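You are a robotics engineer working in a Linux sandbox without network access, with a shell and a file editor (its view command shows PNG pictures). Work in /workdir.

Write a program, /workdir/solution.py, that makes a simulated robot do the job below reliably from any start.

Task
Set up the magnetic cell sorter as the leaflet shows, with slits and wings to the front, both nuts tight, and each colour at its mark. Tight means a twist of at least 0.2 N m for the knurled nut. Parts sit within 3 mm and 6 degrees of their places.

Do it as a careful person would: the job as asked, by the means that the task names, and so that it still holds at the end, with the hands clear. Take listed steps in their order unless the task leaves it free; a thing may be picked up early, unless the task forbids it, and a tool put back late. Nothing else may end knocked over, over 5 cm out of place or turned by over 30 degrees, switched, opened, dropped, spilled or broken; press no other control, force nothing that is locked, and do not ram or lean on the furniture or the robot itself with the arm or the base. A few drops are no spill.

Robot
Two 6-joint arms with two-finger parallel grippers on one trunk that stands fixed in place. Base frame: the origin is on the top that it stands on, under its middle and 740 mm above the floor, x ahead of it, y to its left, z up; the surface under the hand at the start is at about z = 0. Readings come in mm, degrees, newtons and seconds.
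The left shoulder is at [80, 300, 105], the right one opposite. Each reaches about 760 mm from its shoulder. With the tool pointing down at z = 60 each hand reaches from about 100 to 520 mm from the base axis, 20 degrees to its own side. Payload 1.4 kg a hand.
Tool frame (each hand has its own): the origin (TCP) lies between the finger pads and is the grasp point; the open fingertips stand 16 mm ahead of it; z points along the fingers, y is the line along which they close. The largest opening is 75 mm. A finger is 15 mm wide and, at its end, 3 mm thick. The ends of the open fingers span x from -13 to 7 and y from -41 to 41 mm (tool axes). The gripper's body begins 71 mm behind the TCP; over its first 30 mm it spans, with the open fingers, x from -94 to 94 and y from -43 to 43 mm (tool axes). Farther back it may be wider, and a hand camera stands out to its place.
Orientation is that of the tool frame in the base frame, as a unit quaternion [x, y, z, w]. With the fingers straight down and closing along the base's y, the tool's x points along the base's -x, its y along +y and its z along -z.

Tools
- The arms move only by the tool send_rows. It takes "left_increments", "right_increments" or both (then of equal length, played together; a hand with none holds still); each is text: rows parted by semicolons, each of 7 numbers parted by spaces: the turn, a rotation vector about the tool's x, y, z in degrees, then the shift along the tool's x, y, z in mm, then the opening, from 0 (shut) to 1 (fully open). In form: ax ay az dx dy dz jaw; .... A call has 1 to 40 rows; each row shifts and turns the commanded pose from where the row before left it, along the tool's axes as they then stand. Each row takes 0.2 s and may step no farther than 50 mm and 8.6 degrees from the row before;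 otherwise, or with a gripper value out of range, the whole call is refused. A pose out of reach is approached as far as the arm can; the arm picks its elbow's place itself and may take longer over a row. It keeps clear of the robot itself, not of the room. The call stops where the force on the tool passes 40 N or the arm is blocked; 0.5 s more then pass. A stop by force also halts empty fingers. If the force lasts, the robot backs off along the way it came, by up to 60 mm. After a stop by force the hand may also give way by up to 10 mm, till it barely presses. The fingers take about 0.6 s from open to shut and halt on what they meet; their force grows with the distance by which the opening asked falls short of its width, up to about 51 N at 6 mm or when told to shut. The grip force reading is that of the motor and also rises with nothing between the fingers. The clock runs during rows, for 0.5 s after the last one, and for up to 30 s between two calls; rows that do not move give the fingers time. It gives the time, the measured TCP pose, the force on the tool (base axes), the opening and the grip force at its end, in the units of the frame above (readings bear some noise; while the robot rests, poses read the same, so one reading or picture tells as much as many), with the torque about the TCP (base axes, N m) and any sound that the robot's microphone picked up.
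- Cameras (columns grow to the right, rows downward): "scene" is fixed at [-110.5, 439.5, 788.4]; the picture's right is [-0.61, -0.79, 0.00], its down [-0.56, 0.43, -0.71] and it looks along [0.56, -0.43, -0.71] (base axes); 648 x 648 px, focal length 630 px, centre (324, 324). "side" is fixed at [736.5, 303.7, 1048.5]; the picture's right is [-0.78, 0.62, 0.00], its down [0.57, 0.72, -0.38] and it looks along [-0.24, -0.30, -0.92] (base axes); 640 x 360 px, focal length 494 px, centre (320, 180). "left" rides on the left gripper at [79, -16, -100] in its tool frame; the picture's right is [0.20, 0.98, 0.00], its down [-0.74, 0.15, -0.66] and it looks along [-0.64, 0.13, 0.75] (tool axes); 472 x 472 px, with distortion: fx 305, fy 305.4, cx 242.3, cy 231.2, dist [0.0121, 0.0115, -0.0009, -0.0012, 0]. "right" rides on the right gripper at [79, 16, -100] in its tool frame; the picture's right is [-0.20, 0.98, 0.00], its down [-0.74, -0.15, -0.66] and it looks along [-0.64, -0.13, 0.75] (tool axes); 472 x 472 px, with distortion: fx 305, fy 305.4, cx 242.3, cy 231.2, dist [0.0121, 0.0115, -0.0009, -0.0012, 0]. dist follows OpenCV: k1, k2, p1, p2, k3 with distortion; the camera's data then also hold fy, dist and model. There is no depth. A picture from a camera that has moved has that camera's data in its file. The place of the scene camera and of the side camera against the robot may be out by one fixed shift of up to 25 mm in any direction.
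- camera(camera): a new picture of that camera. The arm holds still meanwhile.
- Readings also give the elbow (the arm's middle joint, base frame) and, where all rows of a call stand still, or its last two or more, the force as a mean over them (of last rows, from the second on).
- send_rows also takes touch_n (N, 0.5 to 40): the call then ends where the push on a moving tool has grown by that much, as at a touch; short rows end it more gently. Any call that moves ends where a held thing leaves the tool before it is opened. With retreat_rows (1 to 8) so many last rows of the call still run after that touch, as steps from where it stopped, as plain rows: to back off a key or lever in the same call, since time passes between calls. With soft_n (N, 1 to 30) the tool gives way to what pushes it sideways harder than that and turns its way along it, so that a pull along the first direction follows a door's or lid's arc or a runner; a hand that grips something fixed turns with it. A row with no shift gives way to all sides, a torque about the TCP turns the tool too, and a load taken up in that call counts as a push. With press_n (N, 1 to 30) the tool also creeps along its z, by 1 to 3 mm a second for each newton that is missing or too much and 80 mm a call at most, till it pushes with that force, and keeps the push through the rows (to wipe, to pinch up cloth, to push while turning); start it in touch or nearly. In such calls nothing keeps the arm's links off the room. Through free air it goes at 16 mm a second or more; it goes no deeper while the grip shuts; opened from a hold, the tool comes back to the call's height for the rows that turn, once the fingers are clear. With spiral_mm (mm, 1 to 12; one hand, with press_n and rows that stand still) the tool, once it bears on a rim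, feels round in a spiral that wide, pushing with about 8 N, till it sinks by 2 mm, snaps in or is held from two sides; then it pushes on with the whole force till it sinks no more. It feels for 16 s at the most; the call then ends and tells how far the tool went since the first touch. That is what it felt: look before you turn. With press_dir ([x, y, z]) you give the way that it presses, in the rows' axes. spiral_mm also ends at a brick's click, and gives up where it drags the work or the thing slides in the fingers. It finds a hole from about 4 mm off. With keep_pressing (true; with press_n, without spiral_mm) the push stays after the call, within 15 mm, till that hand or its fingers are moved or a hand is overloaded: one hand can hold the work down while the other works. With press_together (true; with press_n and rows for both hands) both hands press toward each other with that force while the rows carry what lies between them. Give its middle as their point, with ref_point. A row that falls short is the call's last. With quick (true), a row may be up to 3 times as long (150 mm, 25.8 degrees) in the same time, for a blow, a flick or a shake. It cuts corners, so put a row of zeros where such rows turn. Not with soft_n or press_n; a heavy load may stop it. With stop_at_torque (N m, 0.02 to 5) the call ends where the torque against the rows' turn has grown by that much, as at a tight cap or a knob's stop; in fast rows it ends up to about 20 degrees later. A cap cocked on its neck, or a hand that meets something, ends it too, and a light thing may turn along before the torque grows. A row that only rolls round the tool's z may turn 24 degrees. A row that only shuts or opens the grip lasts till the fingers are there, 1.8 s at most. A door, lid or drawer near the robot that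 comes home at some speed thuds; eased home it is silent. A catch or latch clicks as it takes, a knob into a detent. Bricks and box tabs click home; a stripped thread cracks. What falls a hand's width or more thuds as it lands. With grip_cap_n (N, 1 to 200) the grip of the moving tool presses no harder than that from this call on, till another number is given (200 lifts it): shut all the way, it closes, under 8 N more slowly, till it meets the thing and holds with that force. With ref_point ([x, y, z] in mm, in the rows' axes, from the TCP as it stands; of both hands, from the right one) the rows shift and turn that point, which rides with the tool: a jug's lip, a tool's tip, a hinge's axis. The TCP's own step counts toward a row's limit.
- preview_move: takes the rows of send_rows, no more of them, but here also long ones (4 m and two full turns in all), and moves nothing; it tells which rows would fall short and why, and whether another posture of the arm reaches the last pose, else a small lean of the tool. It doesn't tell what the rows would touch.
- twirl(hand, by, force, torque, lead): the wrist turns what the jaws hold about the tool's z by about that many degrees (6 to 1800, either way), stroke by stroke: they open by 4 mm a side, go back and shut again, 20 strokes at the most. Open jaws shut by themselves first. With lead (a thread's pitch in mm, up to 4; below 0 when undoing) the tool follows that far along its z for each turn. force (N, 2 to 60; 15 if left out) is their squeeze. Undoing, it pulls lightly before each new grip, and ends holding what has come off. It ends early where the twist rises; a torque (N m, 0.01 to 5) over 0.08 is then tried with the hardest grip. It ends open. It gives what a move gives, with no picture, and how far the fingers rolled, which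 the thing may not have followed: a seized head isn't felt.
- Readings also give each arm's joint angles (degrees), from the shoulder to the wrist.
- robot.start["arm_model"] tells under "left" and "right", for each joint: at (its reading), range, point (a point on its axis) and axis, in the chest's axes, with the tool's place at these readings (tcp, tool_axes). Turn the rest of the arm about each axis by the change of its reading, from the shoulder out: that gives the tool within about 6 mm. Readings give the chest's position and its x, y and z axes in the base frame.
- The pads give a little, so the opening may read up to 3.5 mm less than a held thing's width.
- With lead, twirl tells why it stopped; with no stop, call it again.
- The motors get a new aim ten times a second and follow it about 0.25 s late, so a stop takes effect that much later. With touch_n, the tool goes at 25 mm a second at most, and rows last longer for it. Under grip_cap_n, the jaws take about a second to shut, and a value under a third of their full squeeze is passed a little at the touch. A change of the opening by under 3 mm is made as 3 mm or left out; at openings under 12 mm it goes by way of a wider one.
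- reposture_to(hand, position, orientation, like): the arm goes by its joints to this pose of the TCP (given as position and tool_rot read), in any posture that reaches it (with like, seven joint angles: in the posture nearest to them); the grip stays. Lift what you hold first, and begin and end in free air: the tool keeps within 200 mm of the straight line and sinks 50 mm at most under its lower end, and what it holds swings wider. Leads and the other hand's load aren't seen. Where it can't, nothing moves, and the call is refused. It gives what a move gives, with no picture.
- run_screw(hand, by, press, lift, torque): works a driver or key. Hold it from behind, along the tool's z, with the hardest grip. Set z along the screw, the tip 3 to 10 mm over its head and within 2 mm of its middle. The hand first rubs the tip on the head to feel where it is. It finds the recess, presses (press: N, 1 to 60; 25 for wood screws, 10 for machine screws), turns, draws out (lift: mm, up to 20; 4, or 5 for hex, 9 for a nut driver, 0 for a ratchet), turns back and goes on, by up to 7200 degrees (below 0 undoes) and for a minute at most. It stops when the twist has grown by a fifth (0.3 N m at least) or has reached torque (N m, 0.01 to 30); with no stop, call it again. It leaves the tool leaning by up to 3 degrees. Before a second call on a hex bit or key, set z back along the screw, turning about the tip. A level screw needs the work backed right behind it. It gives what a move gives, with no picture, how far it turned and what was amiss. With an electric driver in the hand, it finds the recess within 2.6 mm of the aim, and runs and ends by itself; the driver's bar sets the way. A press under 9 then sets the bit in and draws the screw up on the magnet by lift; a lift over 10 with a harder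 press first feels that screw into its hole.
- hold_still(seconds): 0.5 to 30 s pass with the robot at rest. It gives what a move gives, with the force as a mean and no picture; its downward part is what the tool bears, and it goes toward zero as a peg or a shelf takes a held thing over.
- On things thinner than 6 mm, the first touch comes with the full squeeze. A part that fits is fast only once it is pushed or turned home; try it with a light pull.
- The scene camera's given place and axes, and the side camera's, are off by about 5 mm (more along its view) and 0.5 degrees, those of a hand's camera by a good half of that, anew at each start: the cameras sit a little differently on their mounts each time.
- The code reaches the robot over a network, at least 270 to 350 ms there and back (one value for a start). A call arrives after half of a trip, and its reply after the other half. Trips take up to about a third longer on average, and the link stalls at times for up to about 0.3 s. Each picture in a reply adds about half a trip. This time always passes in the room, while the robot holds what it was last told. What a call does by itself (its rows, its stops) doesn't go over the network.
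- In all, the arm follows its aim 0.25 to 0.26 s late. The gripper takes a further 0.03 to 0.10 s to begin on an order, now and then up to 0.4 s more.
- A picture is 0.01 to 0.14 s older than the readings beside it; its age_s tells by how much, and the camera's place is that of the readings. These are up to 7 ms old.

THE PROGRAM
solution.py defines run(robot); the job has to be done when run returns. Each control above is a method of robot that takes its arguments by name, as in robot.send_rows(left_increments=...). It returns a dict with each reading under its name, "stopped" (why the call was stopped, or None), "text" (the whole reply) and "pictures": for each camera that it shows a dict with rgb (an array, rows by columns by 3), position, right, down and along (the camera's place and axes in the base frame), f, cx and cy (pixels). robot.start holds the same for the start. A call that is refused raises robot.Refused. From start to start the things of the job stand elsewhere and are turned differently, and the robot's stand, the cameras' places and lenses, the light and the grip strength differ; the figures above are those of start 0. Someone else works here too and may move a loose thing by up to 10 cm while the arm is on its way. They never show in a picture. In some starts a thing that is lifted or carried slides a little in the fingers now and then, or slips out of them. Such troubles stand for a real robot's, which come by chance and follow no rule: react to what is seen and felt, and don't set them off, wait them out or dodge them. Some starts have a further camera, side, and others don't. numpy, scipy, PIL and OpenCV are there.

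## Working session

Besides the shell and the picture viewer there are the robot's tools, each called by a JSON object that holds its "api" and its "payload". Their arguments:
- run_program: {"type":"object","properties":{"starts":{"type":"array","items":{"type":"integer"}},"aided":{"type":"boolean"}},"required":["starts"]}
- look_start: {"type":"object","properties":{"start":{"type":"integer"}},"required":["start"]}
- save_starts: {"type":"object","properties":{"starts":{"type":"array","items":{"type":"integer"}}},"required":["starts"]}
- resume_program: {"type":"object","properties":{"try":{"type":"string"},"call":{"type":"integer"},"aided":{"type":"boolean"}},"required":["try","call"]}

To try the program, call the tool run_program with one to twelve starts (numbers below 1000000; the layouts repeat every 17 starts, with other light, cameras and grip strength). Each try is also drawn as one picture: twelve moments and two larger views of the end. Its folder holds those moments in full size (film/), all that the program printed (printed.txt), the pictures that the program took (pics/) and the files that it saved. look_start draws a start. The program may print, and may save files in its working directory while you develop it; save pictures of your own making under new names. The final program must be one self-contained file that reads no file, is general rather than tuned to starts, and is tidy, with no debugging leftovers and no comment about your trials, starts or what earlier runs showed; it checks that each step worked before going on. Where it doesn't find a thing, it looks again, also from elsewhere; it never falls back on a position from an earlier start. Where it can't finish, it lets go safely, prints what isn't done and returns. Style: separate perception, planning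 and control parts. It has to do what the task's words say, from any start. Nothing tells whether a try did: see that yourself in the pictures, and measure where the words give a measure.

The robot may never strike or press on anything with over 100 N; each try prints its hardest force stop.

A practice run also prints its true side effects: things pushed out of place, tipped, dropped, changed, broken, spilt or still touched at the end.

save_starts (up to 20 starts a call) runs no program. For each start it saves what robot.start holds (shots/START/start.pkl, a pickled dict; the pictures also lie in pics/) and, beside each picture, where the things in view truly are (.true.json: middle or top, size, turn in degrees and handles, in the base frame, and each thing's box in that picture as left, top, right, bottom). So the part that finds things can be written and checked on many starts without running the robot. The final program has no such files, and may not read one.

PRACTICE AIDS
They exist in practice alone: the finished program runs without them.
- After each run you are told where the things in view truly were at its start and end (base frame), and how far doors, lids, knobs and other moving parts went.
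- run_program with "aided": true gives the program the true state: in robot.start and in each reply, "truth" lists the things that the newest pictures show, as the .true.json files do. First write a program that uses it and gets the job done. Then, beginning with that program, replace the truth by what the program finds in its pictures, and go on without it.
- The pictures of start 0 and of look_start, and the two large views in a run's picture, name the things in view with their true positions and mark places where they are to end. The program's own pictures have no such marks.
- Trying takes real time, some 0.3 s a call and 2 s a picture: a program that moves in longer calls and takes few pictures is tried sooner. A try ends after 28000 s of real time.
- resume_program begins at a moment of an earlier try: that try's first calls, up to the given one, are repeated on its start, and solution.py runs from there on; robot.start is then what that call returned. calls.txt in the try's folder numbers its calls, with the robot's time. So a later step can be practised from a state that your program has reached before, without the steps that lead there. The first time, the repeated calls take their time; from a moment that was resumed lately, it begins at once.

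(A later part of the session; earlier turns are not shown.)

View /tmp/p.png

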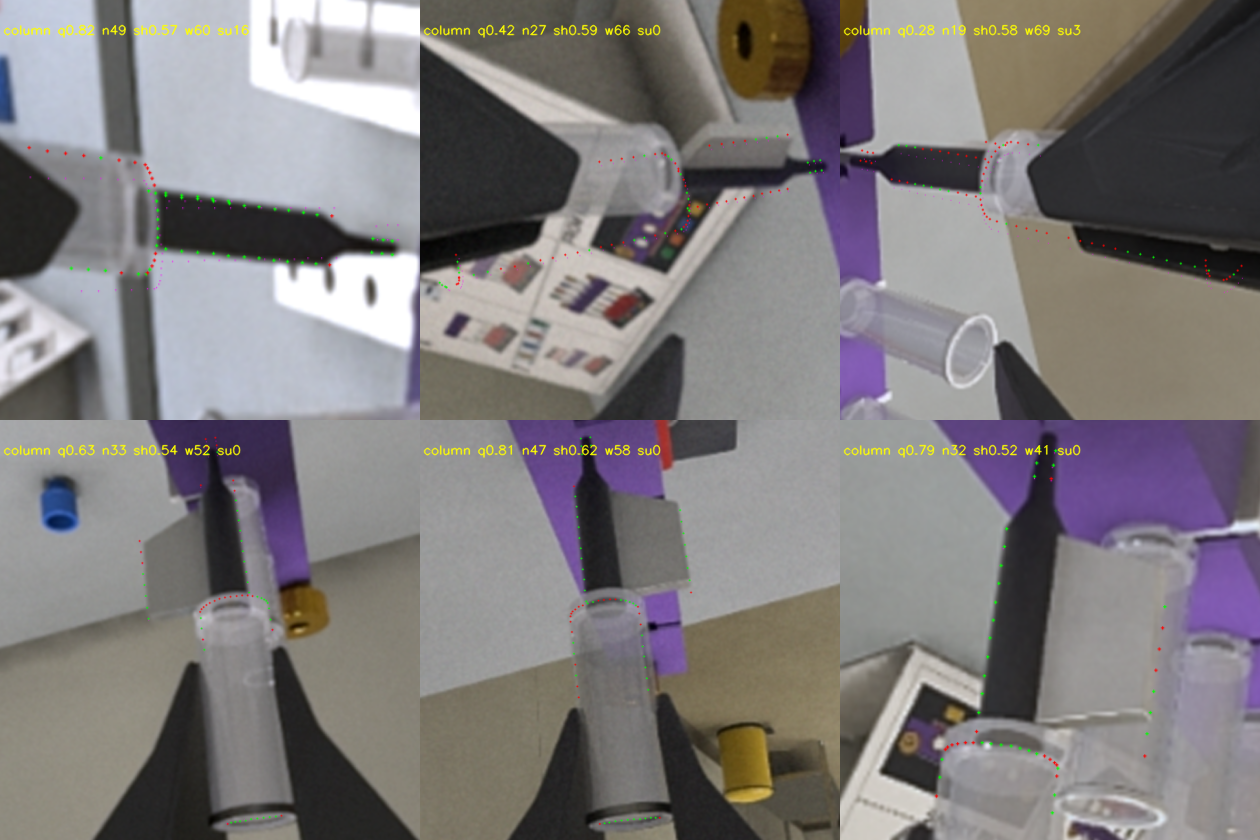

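```bash
cd /workdir && wc -l src/*.py && cat src/o_handle.py
```

```text
   221 src/a_kin.py
   166 src/b_shape.py
   166 src/c_parts.py
   114 src/d_picture.py
   549 src/e_world.py
   398 src/f_find.py
   187 src/g_room.py
   269 src/h_grips.py
   131 src/i_rake.py
   277 src/j_stand.py
    62 src/k_vantage.py
   191 src/m_drive.py
   185 src/n_move.py
   337 src/o_handle.py
   299 src/p_job.py
  3552 total


# ------------------------------------------------------- control: handling parts

class Handler:
    """Picks parts up, lays them down, lowers them into their seats, and slides things along the table."""

    IN_HAND, SLID = (0.9, 0.3, 0.9, 0.4, 1.5, 0.4), (1.0, 0.2, 1.0, 0.3, 4.0, 0.3)
    OFFSETS = (0.0, 0.0, 1.5, -1.5, 1.3j, -1.3j)
    NO_FORCE, FINGERTIP = (np.zeros(3), np.zeros(3)), np.array([0.0, 0.0, 15.0])

    def __init__(self, scout):
        self.scout, self.mover, self.drive, self.world = scout, scout.mover, scout.drive, scout.world
        self.touched = self.attempt = None

    def blame(self):
        """Keep in mind that the last pose at which a hand went to work has not served."""
        if self.attempt is not None:
            arm, tool = self.attempt
            arm.mishaps, self.attempt = np.concatenate([arm.mishaps, tool[None]]), None

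    def expect(self, hand, thing):
        """Look at a thing that the hand is about to touch."""
        self.touched = thing
        thing.loosen(SEATED if thing.parent else resting(0.5, 0.3))
        witness = thing.lineage()[0] if thing.kind == "column" else thing
        if self.scout.look(hand).verdict.get(witness) is False:
            raise Missed(witness)

    def shut(self, hand, width, force):
        """Shut the fingers on something of this width."""
        for _ in range(3):
            found = self.drive.jaws(hand, 0.0, force)
            if found < width + 1.0:
                break
        if not -4.5 < found - width < 3.0:
            raise Trouble(f"the fingers met {found:.0f} mm in place of {width:.0f} mm")

    def grasp(self, hand, thing, grip, width, force, then=(), start=backed, spare=SPARE):
        """Look at a thing from close by, and grip it; `then` are the tool poses that will follow."""
        self.drive.opening[hand] = width + spare
        tool = thing.pose() @ grip
        self.attempt = self.world.arms[hand], tool
        self.mover.approach(hand, [start(tool, Planner.HOVER), tool, *then])
        self.expect(hand, thing)
        tool = thing.pose() @ grip
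        self.mover.line(hand, [start(tool, 15.0), tool])
        for _ in range(2):
            self.drive.settle(hand, tool, tries=3)
            if np.linalg.norm(self.drive.miss(hand, tool)[:3]) < 5.0:
                return self.shut(hand, width, force)
        raise Trouble("the hand has met something on its way to the grip")

    def pick(self, hand, thing, grip):
        """Grip a part and lift it free; the fingers have set it straight between them."""
        arm, handling, lift = self.world.arms[hand], HANDLING[thing.kind], lift_for(thing)
        self.grasp(hand, thing, grip, width_at(thing.kind, grip), handling.force, [shifted(thing.pose() @ grip, lift * UP)])
        thing.origin = thing.parent, thing.local
        thing.hand_to(arm)
        L, point = thing.local, apply(inv(thing.local), (0.0, 0.0, 5.0))
        point *= (0, 0, 1) if thing.small else (1, 0, 1)
        axis = L[:3, 2] if thing.small else L[:3, 1]
        R = from_rotvec(np.degrees(np.cross(axis, unit(axis * ((1, 0, 1) if thing.small else (0, 1, 0)))))) @ L[:3, :3]
        if thing.kind == "column":
            R = R @ axis_rot(2, np.angle(planar(R[1]), deg=True) % COLUMN_FACET - COLUMN_FACET / 2)
        thing.put(arm, pose(R, apply(L, point) * (1, 0, 1) - R @ point), self.IN_HAND)
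        thing.seated, arm.load = False, handling.mass
        self.drive.force[hand] = 9.81 * handling.mass * UP, apply(thing.local, thing.shape.ball()[0])
        self.drive.relax(hand)
        self.mover.line(hand, [shifted(arm.pose(), lift * UP)])

    def remeasure(self, hand, thing, views):
        """Allow that a held part has slid, most likely down or round the grip; where no view shows it so, it has not."""
        belief, back, up = self.world.belief, adjoint(inv(thing.local)), self.world.arms[hand].pose()[2, :3]
        slid, before = np.diag(np.square(self.SLID)), belief.P.copy()
        slid[:3, :3] += np.outer(3.0 * up, 3.0 * up)
        belief.widen(thing.block, back @ slid @ back.T)
        with self.world.meanwhile():
            seen = [self.world.observe(view, [thing])[thing] for view in views]
        if not any(seen):
            belief.P = before

    def inspect(self, hand, thing, support=None):
        """Measure how a part lies in the fingers, and where its support is."""
        view = self.scout.look(hand)
        if not view.verdict.get(thing):
            self.remeasure(hand, thing, [view])
        for link in support.lineage()[:1] if support else ():
            if view.verdict.get(link) is False:
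                raise Missed(link)
        return view

    def second_opinion(self, hand, thing, view):
        """Have the other hand's camera look from the side at the held part and what lies under it."""
        foot = thing.pose()[:3, 3]
        sides = list(self.scout.round_about(foot, 200.0, 1, thing.shape.ball()[1], [unit(foot - view.T[:3, 3])]))
        self.remeasure(hand, thing, sides + [view])
        if sides:
            self.mover.rest(other_than(hand))

    def unload(self, hand):
        self.drive.force[hand], self.world.arms[hand].load = self.NO_FORCE, 0.0
        self.drive.relax(hand)

    def release(self, hand, thing, support, local, sigma):
        """Let go of a part that rests at a pose on a support, back off and look at it."""
        self.unload(hand)
        thing.put(support, local, sigma)
        self.drive.jaws(hand, HANDLING[thing.kind].width + 10.0)
        self.mover.check(hand, self.mover.withdraw(hand, [thing]))
        return self.scout.look(hand)

    def lay(self, hand, thing, place):
        """Set the held part down on the table."""
        def tool(z):
            return shifted(place, z * UP) @ inv(thing.local)

        self.mover.approach(hand, [tool(Planner.LIFT), tool(0.0)])
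        self.inspect(hand, thing)
        self.mover.line(hand, [tool(5.0)])
        self.drive.settle(hand, tool(5.0), thing.local[:3, 3], across=3.0, tries=3)
        self.mover.line(hand, [tool(-2.0)], Driver.CREEP)
        rest = shifted(place, (thing.pose() - place)[:3, 3] * (1, 1, 0))
        view = self.release(hand, thing, None, rest, resting(2.5, 2.0) if place[2, 2] > ERECT else (3, 3, 0.5, 2, 2, 5))
        if not self.scout.confirm(thing, view):
            raise Missed(thing)

    def lower(self, hand, thing, place, depth):
        """Aim the held part just over the mouth of its place and lower it; gives whether it has come to rest there."""
        handling, above, corners = HANDLING[thing.kind], depth + 3.5, thing.shape.corners
        for z in (above, *np.arange(above - 9.0, 2.0, -10.0), -handling.push):
            tool = shifted(place, z * UP) @ inv(thing.local)
            self.mover.line(hand, [tool], Driver.SLOW if z == above else 3.0 if z > above - 12.0 else 6.0)
            if z == above:
                self.drive.settle(hand, tool, thing.local[:3, 3], handling.across, 1.2, handling.turn, 8)
            height = (apply(thing.pose(), corners) - apply(place, corners))[:, 2].max()
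            if z < above and height > max(z, 0.3) + 3.5:
                return False
        return height > -4.2

    def aims(self, hand, thing, support, seat, rise):
        """Poses at which to try the held part, each after a fresh look from above the seat."""
        arm = self.world.arms[hand]
        for attempt, offset in enumerate(self.OFFSETS):
            hover = shifted(support.pose() @ seat, rise * UP) @ inv(thing.local)
            if attempt == 0:
                self.attempt = arm, shifted(hover, -rise * UP)
                higher = self.drive.reachable(hand, [shifted(hover, z * UP) for z in (25.0, 12.0) if arm.load > 0.1], 2.0)[:1]
                self.mover.approach(hand, [*higher, hover, shifted(hover, -rise * UP)])
                if higher:      # a heavy part hangs lower and more aslant on the way than at rest
                    self.drive.settle(hand, higher[0], across=4.0, height=4.0, turn=2.0, tries=2)
                    self.mover.line(hand, [hover])
            else:
                self.mover.line(hand, [shifted(arm.pose(), (hover - arm.pose())[2, 3] * UP), hover])
                thing.loosen(0.5 * np.array(self.IN_HAND))
            self.drive.settle(hand, hover, across=3.0, height=3.0, tries=2)
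            view = self.inspect(hand, thing, support)
            if attempt == 1:
                self.second_opinion(hand, thing, view)
            ahead = planar(np.cross(UP, hover[:3, 1]))
            yield shifted(support.pose() @ seat, spatial(offset * ahead))

    def insert(self, hand, thing, support, seat, turn, depth):
        """Put the held part, turned by one of its symmetries, into a seat; gives a view of it there, or None."""
        for place in self.aims(hand, thing, support, seat @ turn, depth + 12.0):
            if self.lower(hand, thing, place, depth):
                return self.release(hand, thing, support, seat, SEATED)
        self.mover.line(hand, [shifted(self.world.arms[hand].pose(), (depth + 12.0) * UP)])
        return None

    def put_down(self, hand, thing, support, local):
        """Put the held part on the table or into a holder."""
        if support is None:
            return self.lay(hand, thing, local)
        depth = apply(inv(local), support.shape.corners)[:, 2].max()
        if self.insert(hand, thing, support, local, np.eye(4), depth) is None:
            raise Trouble(f"the {thing.name} does not go into its holder")

    def drag(self, hand, tools):
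        """Take the hand, and what it has hold of, along the table, making up for how far it trails."""
        self.mover.line(hand, tools[1:], 10.0)
        for _ in range(3):
            rest = self.drive.miss(hand, tools[-1])[:3] * (1, 1, 0)
            if np.linalg.norm(rest) > 6.0:
                aim = self.drive.aim[hand]
                self.mover.check(hand, self.drive.send(hand, [shifted(aim, s * rest) for s in (0.25, 0.5, 0.75, 1.0)]))

    def tow(self, tow):
        """Pull the stand along by a post."""
        hand, stand, arm = tow.hand, self.world.stand, self.world.arms[tow.hand]
        grips = inv(tow.track[0]) @ tow.tools
        self.grasp(hand, stand, grips[0], 14.0, 200.0, tow.tools, lambda T, distance: T @ pose(p=(0, 0, -distance)), 26.0)
        track = stand.pose() @ inv(tow.track[0]) @ tow.track
        try:
            self.drag(hand, stand.pose() @ grips)
        finally:
            self.unload(hand)
            posts = carry(track, spatial(np.array([tow.post])))[:, 0]
            k = np.linalg.norm((posts - arm.pose()[:3, 3])[:, :2], axis=1).argmin()
            stand.put(None, shifted(track[k], (arm.pose()[:3, 3] - posts[k]) * (1, 1, 0)), resting(12.0, 7.0))
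        self.drive.jaws(hand, 45.0)
        self.mover.line(hand, [arm.pose() @ pose(p=(0, 0, -Planner.HOVER))])

    def lay_fingers_on(self, hand, thing, pull):
        """Bring the shut fingers down over a part and press on it; gives the poses of the pull as it now must go."""
        drive, arm = self.drive, self.world.arms[hand]
        drive.opening[hand], self.attempt = 0.0, (arm, pull.tools[0])
        self.mover.approach(hand, [shifted(pull.tools[0], Raker.HOVER * UP), *pull.tools])
        self.expect(hand, thing)
        moved = (thing.pose() - pull.track[0])[:3, 3] * (1, 1, 0)
        shares = [share for share in (1.0, 0.5) if drive.reachable(hand, [shifted(pull.tools[0], share * moved)], 1.5)]
        tools = shifted(pull.tools, max(shares, default=0.0) * moved)
        self.mover.line(hand, [shifted(tools[0], 5.0 * UP)])
        drive.settle(hand, shifted(tools[0], 5.0 * UP), self.FINGERTIP, 2.0, 4.0, 3.0, 3)
        self.mover.line(hand, [shifted(tools[0], -5.0 * UP)], Driver.CREEP)
        push = 2.5 + 4.0 * HANDLING[thing.kind].mass
        drive.force[hand], arm.load = (-push * UP, self.FINGERTIP), -push / 9.81
        drive.relax(hand)
        drive.force[hand] = push * (0.5 * unit((tools[1] - tools[0])[:3, 3]) - UP), self.FINGERTIP
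        return tools

    def scrape(self, hand, thing, pull):
        """Draw a part along under the shut fingers, step by step, for as long as it follows them."""
        tools, arm = self.lay_fingers_on(hand, thing, pull), self.world.arms[hand]
        ahead = 12.0 * unit((tools[1] - tools[0])[:3, 3]) - 8.0 * UP
        for tool, move in zip(tools[1:], pull.track[1:] @ inv(pull.track[:-1])):
            self.mover.line(hand, [tool], 7.0)
            before = thing.pose()
            thing.put(None, move @ before, resting(4.0, 4.0))
            if self.scout.look(hand).verdict.get(thing) is False:
                thing.put(None, before, resting(8.0, 5.0))
                break
            if thing.shape.distance(apply(inv(thing.pose()), apply(arm.pose(), self.FINGERTIP) + ahead)) > 3.0:
                break
        self.unload(hand)

    def rake(self, thing, pull):
        """Draw a far part nearer along the table."""
        hand, handling = pull.hand, HANDLING[thing.kind]
        if pull.gripped:
            grips = inv(pull.track[0]) @ pull.tools
            self.grasp(hand, thing, grips[0], handling.width, handling.force, pull.tools)
            self.drag(hand, thing.pose() @ grips)
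            self.unload(hand)
            self.drive.jaws(hand, handling.width + 14.0)
            thing.put(None, pull.track[-1], resting(12.0, 7.0))
        else:
            self.scrape(hand, thing, pull)
            thing.loosen(resting(3.0, 2.0))
        self.mover.line(hand, [shifted(self.world.arms[hand].pose(), 45.0 * UP)])


class Tightener:
    """Starts the nuts on their posts, runs them down stroke by stroke and tightens them."""

    PITCH, HOME, TORQUE, LEAST_TORQUE = 1.25, POST_SHOULDER + BAR_TOP, 0.55, 0.36

    def __init__(self, handler):
        self.handler, self.scout, self.mover = handler, handler.scout, handler.mover
        self.drive, self.world = handler.drive, handler.world

    def swing(self, hand, place, grip, first, last, pace=Driver.FAST):
        headings = np.linspace(first, last, 2 + int(abs(last - first) / 11.0))[1:]
        self.mover.line(hand, turned_about(place, grip, headings), pace)

    def start(self, hand, nut, seat):
        """Set the held nut on its post and turn it, under a light push, till it has sunk onto the thread.

        Gives a view of it there, or None.
        """
        world, drive, arm = self.world, self.drive, self.world.arms[hand]
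        top = apply(world.stand.pose(), seat[:3, 3])
        first, last = longest_stroke(arm, top, inv(nut.local), Room(world, [world.bar]))
        if first == last:
            return None
        turned = inv(world.stand.pose()) @ turned_about(top, inv(nut.local), first) @ nut.local
        for place in self.handler.aims(hand, nut, world.stand, turned, rise_for("nut")):
            grip, point, top = inv(nut.local), nut.local[:3, 3], place[:3, 3]
            over = turned_about(top + (POST_TOP + 3.0 - NUT_START) * UP, grip, first)
            self.mover.line(hand, [over])
            drive.settle(hand, over, point, 0.5, 1.2, 1.0, 8)
            self.mover.line(hand, [turned_about(top - UP, grip, first)], 3.0)
            carrying, drive.force[hand] = drive.force[hand], (-2.0 * UP, point)
            for ends in ((first, last), (last, first), (first, last)):
                self.swing(hand, top - UP, grip, *ends, 30.0)
                if ends[1] == last and nut.pose()[2, 3] < top[2] + 2.1:
                    return self.handler.release(hand, nut, world.stand, seat, (0.2, 0.2, 1.0, 0.5, 0.5, 0.1))
            drive.force[hand] = carrying
        self.mover.line(hand, [shifted(arm.pose(), rise_for("nut") * UP)])
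        return None

    def torque(self, hand):
        return self.drive.reply[hand + "_torque"][2]

    def wrench(self, hand, place, grip, first, last):
        """Turn in small steps till the twist is high enough; gives whether it has become so."""
        torques, heading = [0.0], first
        while heading > last + 3.0:
            heading = max(heading - (7.0 if torques[-1] > 0.18 else 16.0), last)
            self.mover.line(hand, [turned_about(place, grip, heading)], 20.0)
            torques.append(self.torque(hand))
            if np.mean(torques[-2:]) > self.TORQUE or (len(torques) > 6 and min(torques[-6:]) > self.LEAST_TORQUE):
                return True
        return False

    def tighten(self, nut, seat):
        """Run a started nut down and tighten it."""
        world, drive, width = self.world, self.drive, HANDLING["nut"].width
        hand, grip, first, last = best_stroke(world, nut)
        point, heights, tight = inv(grip)[:3, 3], [], False
        per_turn = int(np.ceil(360.0 / max(first - last, 10.0)))
        drive.opening[hand] = width + 12.0
        stroke = turned_about(nut.pose()[:3, 3], grip, np.linspace(first, last, 5))
        self.mover.approach(hand, [shifted(stroke[0], rise_for("nut") * UP), *stroke])
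        self.handler.expect(hand, nut)
        while not tight and len(heights) < 10 * per_turn:
            place = apply(world.stand.pose(), (*seat[:2, 3], max(nut.local[2, 3], self.HOME)))
            if heights:
                self.swing(hand, place, grip, last, first)
            else:
                self.mover.line(hand, [turned_about(place, grip, first)])
            drive.settle(hand, turned_about(place, grip, first), point, 1.0, 1.2, 2.0, 4)
            heights.append(nut.local[2, 3])
            snug = heights[-1] < self.HOME + 0.5 or (len(heights) > per_turn and heights[-1 - per_turn] - heights[-1] < 0.35)
            self.handler.shut(hand, width, 200.0 if snug else 20.0)
            drive.force[hand] = -(1.5 if heights[-1] > NUT_START - 1.5 else 0.0) * UP, point
            if snug:
                tight = self.wrench(hand, place, grip, first, last)
            else:
                self.swing(hand, place - 0.4 * UP, grip, first, last)
            self.handler.unload(hand)
            drive.jaws(hand, width + 12.0)
            nut.loosen((0, 0, 0.6, 0, 0, 0))
            self.scout.look(hand)
        self.mover.check(hand, self.mover.withdraw(hand, [nut]))
        if not tight or nut.local[2, 3] > self.HOME + 2.5:
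            raise Trouble("the nut does not run down")
```

```bash
cd /workdir && cat src/p_job.py src/h_grips.py
```

```text
# ------------------------------------------------------------------ the job

SUPPORTS = {"tube": "rack", "column": "bar", "strainer": "column"}


class Job:
    """Takes the leaflet's steps in their order; each action is chosen afresh from what is known of the table."""

    MOST_STEPS, MOST_TROUBLES, MOST_ASIDES = 200, 10, 4

    def __init__(self, robot):
        self.world = World(robot.start)
        self.drive = Driver(robot, self.world)
        self.mover = Mover(self.drive)
        self.scout = Scout(self.mover)
        self.handler = Handler(self.scout)
        self.tightener = Tightener(self.handler)
        self.setbacks = Trouble, robot.Refused, ArithmeticError, AttributeError, LookupError, TypeError, ValueError, cv2.error
        self.filled, self.tight, self.refused, self.asides, self.put_off = {}, set(), set(), Counter(), Counter()
        self.fitness, self.arranged_for, self.surveyed, self.checked = None, None, False, False

    # -- what is done, and what is next

    def open_slots(self):
        """The (kind, index) of the seats that are not done; of one kind, those farthest from the arms come first."""
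        def distance(slot):
            place = planar(apply(self.world.stand.pose(), seat_on_stand(*slot)[:3, 3]))
            return min(abs(place - arm.root()) for arm in self.world.arms.values())

        slots = [(kind, i) for kind in ORDER for i in range(SEATS[kind])]
        slots = [s for s in slots if not self.occupant(s) or (s[0] == "nut" and self.occupant(s) not in self.tight)]
        return sorted(slots, key=lambda s: (ORDER.index(s[0]), self.put_off[s], -distance(s) if self.world.stand.known else 0))

    def occupant(self, slot):
        thing = self.filled.get(slot)
        return thing if thing is not None and thing.seated else None

    def seat(self, slot):
        """The support of a slot, and the seat's pose on it."""
        kind, index = slot
        if kind not in SUPPORTS:
            return self.world.stand, seat_on_stand(*slot)
        below = SUPPORTS[kind], index if kind == "strainer" else 0
        return self.filled[below], inv(seat_on_stand(*below)) @ seat_on_stand(*slot)

    def suits(self, thing, slot):
        return thing.kind == slot[0] and not thing.seated and thing.colour in (None, self.world.stand.shape.order[slot[1]])

    def loose(self):
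        return [t for t in self.world.known() if t.kind in ORDER and t.parent is None]

    def note_seated(self, thing, slot):
        self.filled = {s: t for s, t in self.filled.items() if t is not thing}
        self.filled[slot], thing.seated, thing.misses = thing, True, 0
        self.tight.discard(thing)
        self.put_off.clear()

    # -- making room

    def rake(self, thing):
        pull = Raker(self.world, thing).best()
        if pull:
            print(f"Drawing the {thing.name} nearer.")
            self.handler.rake(thing, pull)
            self.find(thing)
            start, end, now = (planar(T[:3, 3]) for T in (pull.track[0], pull.track[-1], thing.pose()))
            if abs(now - start) < 0.3 * abs(end - start):
                self.handler.blame()
        return pull is not None

    def tow(self, tow):
        """Move the stand, and look for it and for the parts that it may have pushed."""
        print("Moving the stand.")
        stand = self.world.stand
        self.handler.tow(tow)
        self.find(stand)
        swerve = (stand.pose() - tow.track[-1])[:3, 3] * np.linspace(0, 1, len(tow.track))[:, None]
        track = inv(np.array([*shifted(tow.track, swerve), stand.pose()]))
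        for part in self.loose():
            if stand.shape.distance(carry(track, apply(part.pose(), part.shape.skin(10.0)))).min() < 3.0:
                self.find(part)

    def set_aside(self, part, reserved, stand_at):
        """Move a loose part out of the reserved places, to where it can be taken when its turn comes."""
        world = self.world
        self.asides[part] += 1
        if self.asides[part] > self.MOST_ASIDES:
            return False
        gone = [t for t in self.loose() if ORDER.index(t.kind) < ORDER.index(part.kind)]
        later = Room(world, [part, world.stand, *gone], built(world, stand_at, part.kind))
        index = world.stand.shape.order.index(part.colour) if part.colour else 0
        planner = Planner(world, part, reserved=reserved, later=later)
        move = planner.first_takes and planner.detour(stand_at @ seat_on_stand(part.kind, index))
        if not move:
            return not planner.first_takes and self.rake(part)
        print(f"Setting the {part.name} aside.")
        self.handler.pick(move.hand, part, move.grip)
        self.handler.lay(move.hand, part, move.goal)
        return True

    def arrange(self):
        """One action toward having all parts within reach and the stand where all its seats are; False if none is needed."""
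        world = self.world
        for part in self.loose():
            if not Planner(world, part, [world.stand, *self.loose()]).first_takes and self.rake(part):
                return True
        self.fitness = self.fitness or Fitness(world)
        shift = StandPlanner(world, self.fitness).best()
        reserved = [(world.stand.shape, T) for tow in shift.tows for T in tow.track]
        if any(self.set_aside(part, reserved, shift.goal) for part in shift.in_the_way):
            return True
        if not shift.tows or not (shift.needed or Room(world, [world.stand]).lets_pass(world.stand.shape, shift.tows[0].track)):
            return False
        self.tow(shift.tows[0])
        return True

    def unblock(self, thing, goal):
        """Move what keeps a part from being taken to its seat, or draw the part nearer."""
        world = self.world
        if thing.parent is None and not Planner(world, thing).first_takes and self.rake(thing):
            return True
        ends = np.array([thing.middle(), goal[:3, 3]])
        near = sorted((t for t in self.loose() if t is not thing), key=lambda t: t.shape.distance(apply(inv(t.pose()), ends)).min())
        for count in range(1, min(len(near), 4) + 1):
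            planner = Planner(world, thing, near[:count])
            if planner.best(goal) or (thing.parent is None and not planner.first_takes and Raker(world, thing, planner.now).best()):
                zone = Shape()
                zone.drum(0, 0, 0, 1.0, 110.0)
                reserved = [(zone, pose(p=point * (1, 1, 0))) for point in (*ends, near[count - 1].middle())]
                return any(self.set_aside(part, reserved, world.stand.pose()) for part in near[count - 1::-1])
        return thing.parent is None and self.rake(thing)

    # -- fitting parts

    def fetch(self, slot):
        """Take a part for a slot; where one grip does not do, lay it down to be taken again."""
        support, seat = self.seat(slot)
        goal, parts = support.pose() @ seat, [t for t in self.world.known() if self.suits(t, slot)]
        moves = [(Planner(self.world, part, grace=min(self.put_off[slot], 3.0)).best(goal), part) for part in parts]
        move, part = min(((m, p) for m, p in moves if m), key=lambda r: r[0].cost, default=(None, None))
        if move is None:
            if not any(self.unblock(part, goal) for part in parts):
                self.put_off[slot] += 1
                raise Trouble(f"no {slot[0]} can be brought to its seat")
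            return
        print(f"Taking the {part.name}." if move.final else f"Laying the {part.name} down for another grip.")
        self.handler.pick(move.hand, part, move.grip)
        if not move.final:
            self.handler.put_down(move.hand, part, move.support, move.goal)

    def deliver(self, hand, thing, slot):
        """Put the held part into its seat or, where that cannot be done from this grip, back."""
        support, seat = self.seat(slot)
        cost, turn = rate(self.world.arms[hand], thing.kind, support.pose() @ seat, Grips(inv(thing.local)[None], np.zeros(1)),
                          rise_for(thing.kind), Room(self.world), grace=3.0)
        if not self.suits(thing, slot) or not np.isfinite(cost[0]) or thing in self.refused:
            self.refused.discard(thing)
            print(f"Putting the {thing.name} back.")
            return self.stow(hand)
        if thing.kind == "nut":
            view = self.tightener.start(hand, thing, seat)
        else:
            view = self.handler.insert(hand, thing, support, seat, symmetries(thing.kind)[turn[0]], HANDLING[thing.kind].depth)
        if view is None:
            self.refused.add(thing)
            raise Trouble(f"the {thing.name} does not go into its seat")
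        self.note_seated(thing, slot)
        if not self.scout.confirm(thing, view):
            raise Missed(thing)

    def check(self):
        """Look the sorter over from several sides; what does not show in its seat is marked to be looked for."""
        views = list(self.scout.round_about(apply(self.world.stand.pose(), (0.0, 0.0, 110.0)), 240.0, 3, 100.0))
        for thing in self.filled.values():
            verdicts = [view.verdict.get(thing) for view in views]
            thing.misses = 3 if verdicts.count(False) > verdicts.count(True) else 0
        self.checked = True

    # -- when things go wrong

    def find(self, thing, near=None, guesses=()):
        if not self.scout.locate(thing, near, guesses):
            thing.misses = -3
            print(f"The {thing.name} does not show.")

    def let_go_of(self, hand, thing):
        """A part has slipped out: it may have fallen back to where it came from, or into its seat."""
        near, slots = thing.middle() * (1, 1, 0) + 15.0 * UP, [s for s in self.open_slots()[:1] if self.suits(thing, s)]
        seats = [self.seat(slot) for slot in slots]
        thing.parent = thing.local = None
        self.handler.unload(hand)
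        self.free(hand)
        self.find(thing, near, [thing.origin, *seats])
        if seats and thing.parent is seats[0][0]:
            self.note_seated(thing, slots[0])

    def free(self, hand):
        """Take a hand back into free air, with its fingers open unless they hold a part."""
        arm = self.world.arms[hand]
        if self.world.held_by(hand):
            up = self.drive.reachable(hand, [shifted(arm.pose(), z * UP) for z in (50.0, 25.0)], 1.0)
            self.drive.line(hand, up[:1] or [arm.pose()])
            return
        self.handler.unload(hand)
        if self.drive.opening[hand] == 0.0:
            self.drive.jaws(hand, arm.width + 14.0)
        self.mover.withdraw(hand)

    def recover(self, trouble):
        print(f"Trouble: {trouble}.")
        self.handler.blame()
        for hand in HANDS:
            if self.mover.emptied(hand):
                self.let_go_of(hand, self.world.held_by(hand))
                return
        hand = self.mover.busy
        if hand:
            self.mover.wait(other_than(hand), self.world.arms[hand].true_joints()[None])
            self.free(hand)
        suspect = trouble.thing if isinstance(trouble, Missed) else self.handler.touched
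        if suspect is not None and not suspect.held:
            self.find(suspect)

    # -- the whole

    def step(self):
        """Do the next thing that the job needs; False when nothing is left."""
        world = self.world
        if not self.surveyed:
            self.surveyed = bool(self.scout.survey())
            return True
        for thing in world.things:
            if (thing.misses >= 2 + thing.seated and not thing.held) or (not thing.known and thing.misses >= 0):
                self.find(thing)
        slots = self.open_slots()
        if not slots:
            done = self.checked
            if not done:
                self.check()
            return not done
        if not world.stand.known:
            raise Trouble("the stand does not show")
        self.checked, slot = False, slots[0]
        holding = [hand for hand in HANDS if world.held_by(hand)]
        if holding:
            self.deliver(holding[0], world.held_by(holding[0]), slot)
        elif self.occupant(slot):
            print("Tightening the nut.")
            self.tightener.tighten(self.occupant(slot), seat_on_stand(*slot))
            self.tight.add(self.occupant(slot))
        elif not any(t.seated for t in world.things) and not self.is_arranged():
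            self.arranged_for = None if self.arrange() else world.stand.pose()
        else:
            self.fetch(slot)
        return True

    def is_arranged(self):
        return self.arranged_for is not None and np.abs(untwist(inv(self.arranged_for) @ self.world.stand.pose())).max() < 8.0

    def work(self):
        troubles, trouble, left = 0, None, None
        for _ in range(self.MOST_STEPS):
            try:
                if trouble is not None:
                    self.recover(trouble)
                trouble = None
                if not self.step():
                    return
            except self.setbacks as error:
                trouble, count = error, len(self.open_slots())
                troubles, left = troubles + 1 if count == left else 1, count
                if count and troubles % 4 == 0:
                    self.put_off[self.open_slots()[0]] += 1
                if troubles > self.MOST_TROUBLES:
                    print(f"Giving up: {error}.")
                    return

    def stow(self, hand):
        thing = self.world.held_by(hand)
        if thing is not None:
            self.handler.put_down(hand, thing, *thing.origin)

    def finish(self):
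        """Put down what is held, take both hands clear, and tell what is not done."""
        for hand, action in product(HANDS, (self.stow, self.mover.rest)):
            try:
                action(hand)
            except self.setbacks as error:
                print(f"Trouble: {error}.")
        left = [f"{kind} {index + 1}" for kind, index in self.open_slots()]
        print("Not done: " + ", ".join(left) + "." if left else "The sorter is set up.")


def run(robot):
    job = Job(robot)
    job.work()
    job.finish()


# ------------------------------------------------------------ planning: grips

class Handling(NamedTuple):
    """How a kind of part is held and fitted."""
    width: float        # between the fingers
    force: float        # squeeze, N
    mass: float         # kg
    heights: tuple      # of the grip points on its upright axis
    depth: float        # how far it goes down once it has met its seat's mouth
    across: float       # how well it must be aimed, in mm and degrees
    turn: float
    push: float = 1.0   # how far below its seat it is aimed, to feel that it is borne


HANDLING = {
    "rack": Handling(38.0, 200.0, 0.05, (24.0, 31.0), FRAME_TOP - BASE_TOP, 0.8, 0.7),
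    "bar": Handling(36.0, 200.0, 0.28, (16.0,), POST_TOP - POST_SHOULDER, 0.6, 0.45),
    "nut": Handling(26.0, 200.0, 0.05, (10.0,), POST_TOP - NUT_START, 0.6, 1.0),
    "tube": Handling(12.0, 20.0, 0.0, (58.0,), RACK_TOP - TUBE_SEAT, 0.6, 1.0),
    "column": Handling(16.0, 20.0, 0.0, (68.0,), COLUMN_NECK, 0.8, 1.2),
    "strainer": Handling(22.0, 14.0, 0.0, (19.0,), STRAINER_NECK, 0.7, 1.2, 7.0),
}
SPARE = 15.0        # how much wider than a part the fingers open to take it
NECK_GRIP, NECK_WIDTH = 2.0, 10.2       # where the head of a lying strainer cannot be reached, its neck is taken
FINGER_END = np.array([(5.8, 0, 15.3), (-7.5, 0, 15.3), (6.0, 0, -5.0), (-25.0, 0, -5.0)])
HAND_ENDS = np.array([(86, 0, -108, 26), (-87, 0, -62, 8), (-45, 0, -62, 8)], float)
TILTS = np.array([-42, -36, -28, -20, -10, 0, 8, 15, 20, 25, 30, 35, 40, 44, 47.0])


def seat_on_stand(kind, index=0):
    """Where a part belongs, in the stand's frame."""
    x, top = slot_x(index), POST_SHOULDER + BAR_TOP
    return pose(p={"rack": (0, SEAT_Y, BASE_TOP), "tube": (x, SEAT_Y, BASE_TOP + TUBE_SEAT),
                   "bar": (0, POST_Y - BAR_HOLE_Y, POST_SHOULDER), "nut": ((2 * index - 1) * POST_X, POST_Y, NUT_START),
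                   "column": (x, SEAT_Y, top - COLUMN_NECK),
                   "strainer": (x, SEAT_Y, top - COLUMN_NECK + COLUMN_TOP - STRAINER_NECK)}[kind])


def rise_for(kind):
    """How high over its seat a part is brought before it goes straight down."""
    return HANDLING[kind].depth + 12.0


def lift_for(thing):
    """How far a part must go straight up to be free."""
    holder = thing.parent
    if holder is None:
        return 30.0
    mouth = apply(holder.pose(), holder.shape.corners)[:, 2].max()
    return float(np.clip(mouth - thing.pose()[2, 3] + 10.0, 30.0, HANDLING[thing.kind].depth + 25.0))


def symmetries(kind):
    """Turns of a part about its upright axis that leave it as it is."""
    return pose(axis_rot(2, np.arange(0, 360, {"rack": 180, "bar": 360, "column": 360}.get(kind, 15))))


def by_neck(kind, grips):
    """Whether grips take a strainer by its neck."""
    return (kind == "strainer") & (grips[..., 2, 3] + 10.0 * grips[..., 2, 2] < NECK_GRIP + 4.0)


def width_at(kind, grip):
    """How wide a part is between the fingers of a grip."""
    return NECK_WIDTH if by_neck(kind, grip) else HANDLING[kind].width


def backed(T, distance):
    """Tool poses drawn back from a grip, upward and along the fingers."""
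    return shifted(T, distance * unit(UP - T[..., :3, 2]))


class Grips(NamedTuple):
    """Ways to hold a part: tool poses in its frame, each with a cost."""
    poses: np.ndarray
    cost: np.ndarray

    def cheapest(self, extra, count):
        cost = self.cost + extra
        keep = np.argsort(cost)[:min(count, np.isfinite(cost).sum())]
        return Grips(self.poses[keep], cost[keep]), keep


def grips_for(thing, T, along=(0, -20, 20, -40, 40, -53, 53, -66, 66), tilts=TILTS):
    """The grips with level jaws for a part that rests at a pose; long parts are held at these distances `along`."""
    handling = HANDLING[thing.kind]
    axis = T[:3, 2] if thing.small else T[:3, 0]
    points = [(x, 0, h) for x in ((0,) if thing.small else along) for h in handling.heights]
    if abs(axis[2]) > ERECT:
        headings = yaw_of(T) + (np.arange(0, 360, COLUMN_FACET) if thing.kind == "column" else np.zeros(1))
    else:
        headings = np.degrees(np.arctan2(axis[1], axis[0])) + np.array([0.0, 180.0])
        points += [(0, 0, NECK_GRIP)] * (thing.kind == "strainer")
    point, heading, tilt = (a.ravel() for a in np.meshgrid(np.arange(len(points)), headings, tilts))
    local, R = np.array(points, float)[point], tool_rot(heading, tilt)
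    tools = pose(R, apply(T, local) - 5.0 * R[:, :, 2])
    lowest = carry(tools, FINGER_END)[..., 2].min(1)
    tools = shifted(tools, -R[:, :, 2] * (np.maximum(T[2, 3] * (axis[2] > ERECT) + 2.5 - lowest, 0) / -R[:, 2, 2])[:, None])
    cost = ((tilt - 15.0) / 40.0) ** 2 + (local[:, 0] / 25.0) ** 2 * (2 * handling.mass + 0.05)
    tools = inv(T) @ tools
    clear = (thing.shape.distance(carry(tools, HAND_ENDS[:, :3])) > HAND_ENDS[:, 3]).all(1)
    neck = by_neck(thing.kind, tools)
    clear &= ~neck | (carry(tools, FINGER_END)[..., 2].max(1) < STRAINER_NECK)
    return Grips(tools[clear], (cost + 0.05 * np.abs(local[:, 2] - handling.heights[0]) + 5.0 * neck)[clear])


def rate(arm, kind, T, grips, rise, room=None, taking=False, turning=True, grace=0.0):
    """For each grip, the least cost over a part's symmetries at poses T, and which symmetry gives it."""
    handling = HANDLING[kind]
    turned = symmetries(kind)[:None if turning else 1] @ grips.poses[:, None]
    upward = np.einsum("...i,gsij->...gsj", T[..., 2, :3], turned[..., :3, 1:3])
    hindered = by_neck(kind, turned) & (T[..., 2, 2, None, None] > ERECT)
    level = np.nonzero((np.abs(upward[..., 0]) < 0.2) & (upward[..., 1] < 0.0) & ~hindered)
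    tools = T[level[:-2]] @ turned[level[-2:]]
    between = [] if room is None else [backed(tools, Planner.HOVER) if taking else shifted(tools, (0, 0, rise / 2))]
    q, slack = arm.kin.inverse(inv(arm.foot) @ np.stack([tools, *between, shifted(tools, (0, 0, rise))]))
    slack = slack.min(0) - 20.0 * np.abs(tools[:, 2, 1]) - 14.0 * handling.mass + grace
    fit = slack > 3.5
    cost = (np.where(fit, 4.0 / np.maximum(slack - 2.0, 1e-3), np.inf) + ((q[0, :, 4] - 90) / 60) ** 2 + (q[0, :, 5] / 130) ** 2
            + (np.maximum(48.0 - q[0, :, 2], 0.0) / 12.0) ** 2 + arm.shyness(tools))
    if room is not None and fit.any():
        opening = handling.width + (SPARE if taking else 9.0)
        gap = room.clearance(arm.hand, q[:, fit], opening, floor=6.0, alone=True).min(0) + grace
        cost[fit] += np.where(gap > 1.9, 8.0 / np.maximum(gap, 1.0), np.inf)
    costs = np.full(upward.shape[:-1], np.inf)
    costs[level] = cost
    if kind == "nut" and T[..., 2, 3].min() > POST_SHOULDER:
        costs += (np.maximum(upward[..., 1] + 0.65, 0.0) / 0.15) ** 2   # a flat hand turns it badly
        costs = maximum_filter1d(costs, 3, mode="wrap")     # on its post, a nut must be free to turn some way
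    return costs.min(-1), costs.argmin(-1)


class Move(NamedTuple):
    """One pick and put: the hand, the tool's pose in the part's frame, and where the part goes, on which support."""
    cost: float
    hand: str
    grip: np.ndarray
    goal: np.ndarray
    final: bool
    support: Thing = None


class Planner:
    """Chooses hand and grip to take a part to its seat, by way of the table if one grip does not do.

    `reserved` are (shape, pose) pairs where nothing may be laid down; `later` is the room when the seat is due;
    `grace` is how many mm and degrees of the usual margins may be given up.
    """

    HOVER, LIFT, DETOUR = 55.0, 30.0, 1.0

    def __init__(self, world, thing, without=(), reserved=(), later=None, grace=0.0):
        self.world, self.thing, self.kind, self.grace = world, thing, thing.kind, grace
        self.now = Room(world, [thing, *without])
        self.table = Room(world, [thing, *without], reserved) if reserved else self.now
        self.later, self.turns = later or self.table, symmetries(thing.kind)

    def takes(self, T, lift, room):
        """For each hand the grips that can take the part from T, and the symmetries that go with them."""
        grips, found = grips_for(self.thing, T), {}
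        for hand, arm in self.world.arms.items():
            cost, turn = rate(arm, self.kind, T, grips, lift, room, True, grace=self.grace)
            some, keep = grips.cheapest(cost, len(cost))
            if len(keep):
                found[hand] = some, self.turns[turn[keep]]
        return found

    @cached_property
    def first_takes(self):
        return self.takes(self.thing.pose(), lift_for(self.thing), self.now)

    def direct(self, takes, goal, final):
        moves = []
        for hand, (grips, turns) in takes.items():
            rise, room = (rise_for(self.kind), self.later) if final else (self.LIFT, self.table)
            put, turn = rate(self.world.arms[hand], self.kind, goal, grips, rise, room, grace=self.grace * final)
            cost = grips.cost + (2.0 if final else 1.0) * put
            k = cost.argmin()
            moves.append(Move(cost[k], hand, turns[k] @ grips.poses[k], goal @ self.turns[turn[k]] @ inv(turns[k]), final))
        return min((m for m in moves if np.isfinite(m.cost)), key=lambda m: m.cost, default=None)

    def postures(self):
        """How the part can rest on the table, each with the turns that make a difference."""
        found, T = [], self.thing.pose()
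        if self.kind not in ("tube", "column"):
            found.append((np.eye(4), np.arange(0, {"bar": 360, "rack": 180}.get(self.kind, 1), 20)))
        if self.thing.small and T[2, 2] < ERECT:
            found.append((shifted(T, -self.thing.middle() * (1, 1, 0)), np.arange(0, 360 if T[2, 2] > -ERECT else 1, 30)))
            if T[2, 2] < -0.3:
                found.append((self.thing.shape.tipped(90.0), np.arange(0, 360, 30)))
        return found

    def free_places(self, posture, yaws):
        """Poses of the part on the bare table, well clear of everything else, each with a cost for crowding."""
        spots = np.mgrid[80:620:30, -620:620:30, 0:1].reshape(3, -1).T
        reach = np.min([np.abs(planar(spots) - arm.root()) for arm in self.world.arms.values()], 0)
        spots = spots[(self.world.inland(spots) > 0) & (reach < 600.0)]
        places = (pose(axis_rot(2, yaws)[:, None], spots) @ posture).reshape(-1, 4, 4)
        points = carry(places, self.thing.shape.skin(20.0)) * (1, 1, 0)
        free = np.flatnonzero((self.world.inland(points).min(1) > 0) & (self.table.gaps(points) > 13.0))
        free = np.random.default_rng(0).permutation(free)[:450]
        return places[free], 40.0 / self.table.gaps(points[free], levels=slice(None))

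    def detour(self, goal):
        """The first move of the cheapest way to the seat over places on the table; its cost is for the whole way.

        The room round a place is only checked once a way leads over it.
        """
        postures = self.postures()
        if not postures:
            return None
        places, crowded = (np.concatenate(some) for some in zip(*(self.free_places(*p) for p in postures)))
        grips = Grips(*(np.concatenate(some) for some in zip(*(grips_for(self.thing, T) for T, _ in postures))))

        def costs(T, rise, room=None, taking=False, grace=0.0):
            return np.concatenate([rate(arm, self.kind, T, grips, rise, room, taking, grace=grace)[0] + grips.cost / 2
                                   for arm in self.world.arms.values()], -1)

        end = 2.0 * costs(goal, rise_for(self.kind), self.later, grace=self.grace)
        if not len(places) or not np.isfinite(end).any():
            return None
        first = np.min([(rate(self.world.arms[hand], self.kind, places, Grips(some.poses[:60], None), self.LIFT)[0]
                         + some.cost[:60]).min(-1) for hand, (some, _) in self.first_takes.items()], 0)
        take = np.concatenate([costs(some, self.LIFT) for some in np.array_split(places, len(places) // 100 + 1)]) + 1.5
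        put, checked, moves = take.copy(), set(), {}
        for _ in range(250):
            to_go, onward = end, np.full(len(end), -1)
            for _ in range(3):
                value = (take + to_go).min(1) + crowded + self.DETOUR
                via = put + value[:, None]
                onward = np.where(via.min(0) < to_go, via.argmin(0), onward)
                to_go = np.minimum(to_go, via.min(0))
            way = [(first + 1.5 * ~np.isin(np.arange(len(places)), list(moves)) + value).argmin()]
            if not np.isfinite(first[way[0]] + value[way[0]]):
                return None
            while len(way) < 4 and onward[(take[way[-1]] + to_go).argmin()] >= 0:
                way.append(onward[(take[way[-1]] + to_go).argmin()])
            if way[0] not in moves:
                moves[way[0]] = self.direct(self.first_takes, places[way[0]], False)
                first[way[0]] = moves[way[0]].cost if moves[way[0]] else np.inf
            elif checked.issuperset(way):
                return moves[way[0]]._replace(cost=first[way[0]] + value[way[0]])
            for k in set(way) - checked if moves[way[0]] else ():
                take[k], put[k] = costs(places[k], self.LIFT, self.later, True), costs(places[k], self.LIFT, self.table)
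                checked.add(k)
        return None

    def by_holder(self, goal):
        """A move to a free slot of the part's holder from which it can go to its seat; its cost is for both."""
        holder, moves = self.world.column_holder if self.kind == "column" else self.world.tube_holder, []
        taken = [t.local[0, 3] for t in self.world.known() if t.parent is holder]
        for slot in [holder_slot(self.kind, i) for i in range(4 if holder.known else 0)]:
            if all(abs(x - slot[0, 3]) > 10.0 for x in taken):
                first = self.direct(self.first_takes, holder.pose() @ slot, True)
                second = first and self.direct(self.takes(first.goal, rise_for(self.kind), self.now), goal, True)
                if second:
                    moves.append(Move(first.cost / 2 + second.cost + self.DETOUR, first.hand, first.grip, slot, False, holder))
        return min(moves, key=lambda m: m.cost, default=None)

    def best(self, goal):
        """The next move toward the seat, or None."""
        move = self.direct(self.first_takes, goal, True)
        if self.first_takes and (move is None or move.cost > 13.0):
            first = (self.kind in HOLDER_FLOOR and self.by_holder(goal)) or self.detour(goal)
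            if first is not None and (move is None or first.cost < move.cost):
                return first
        return move
```

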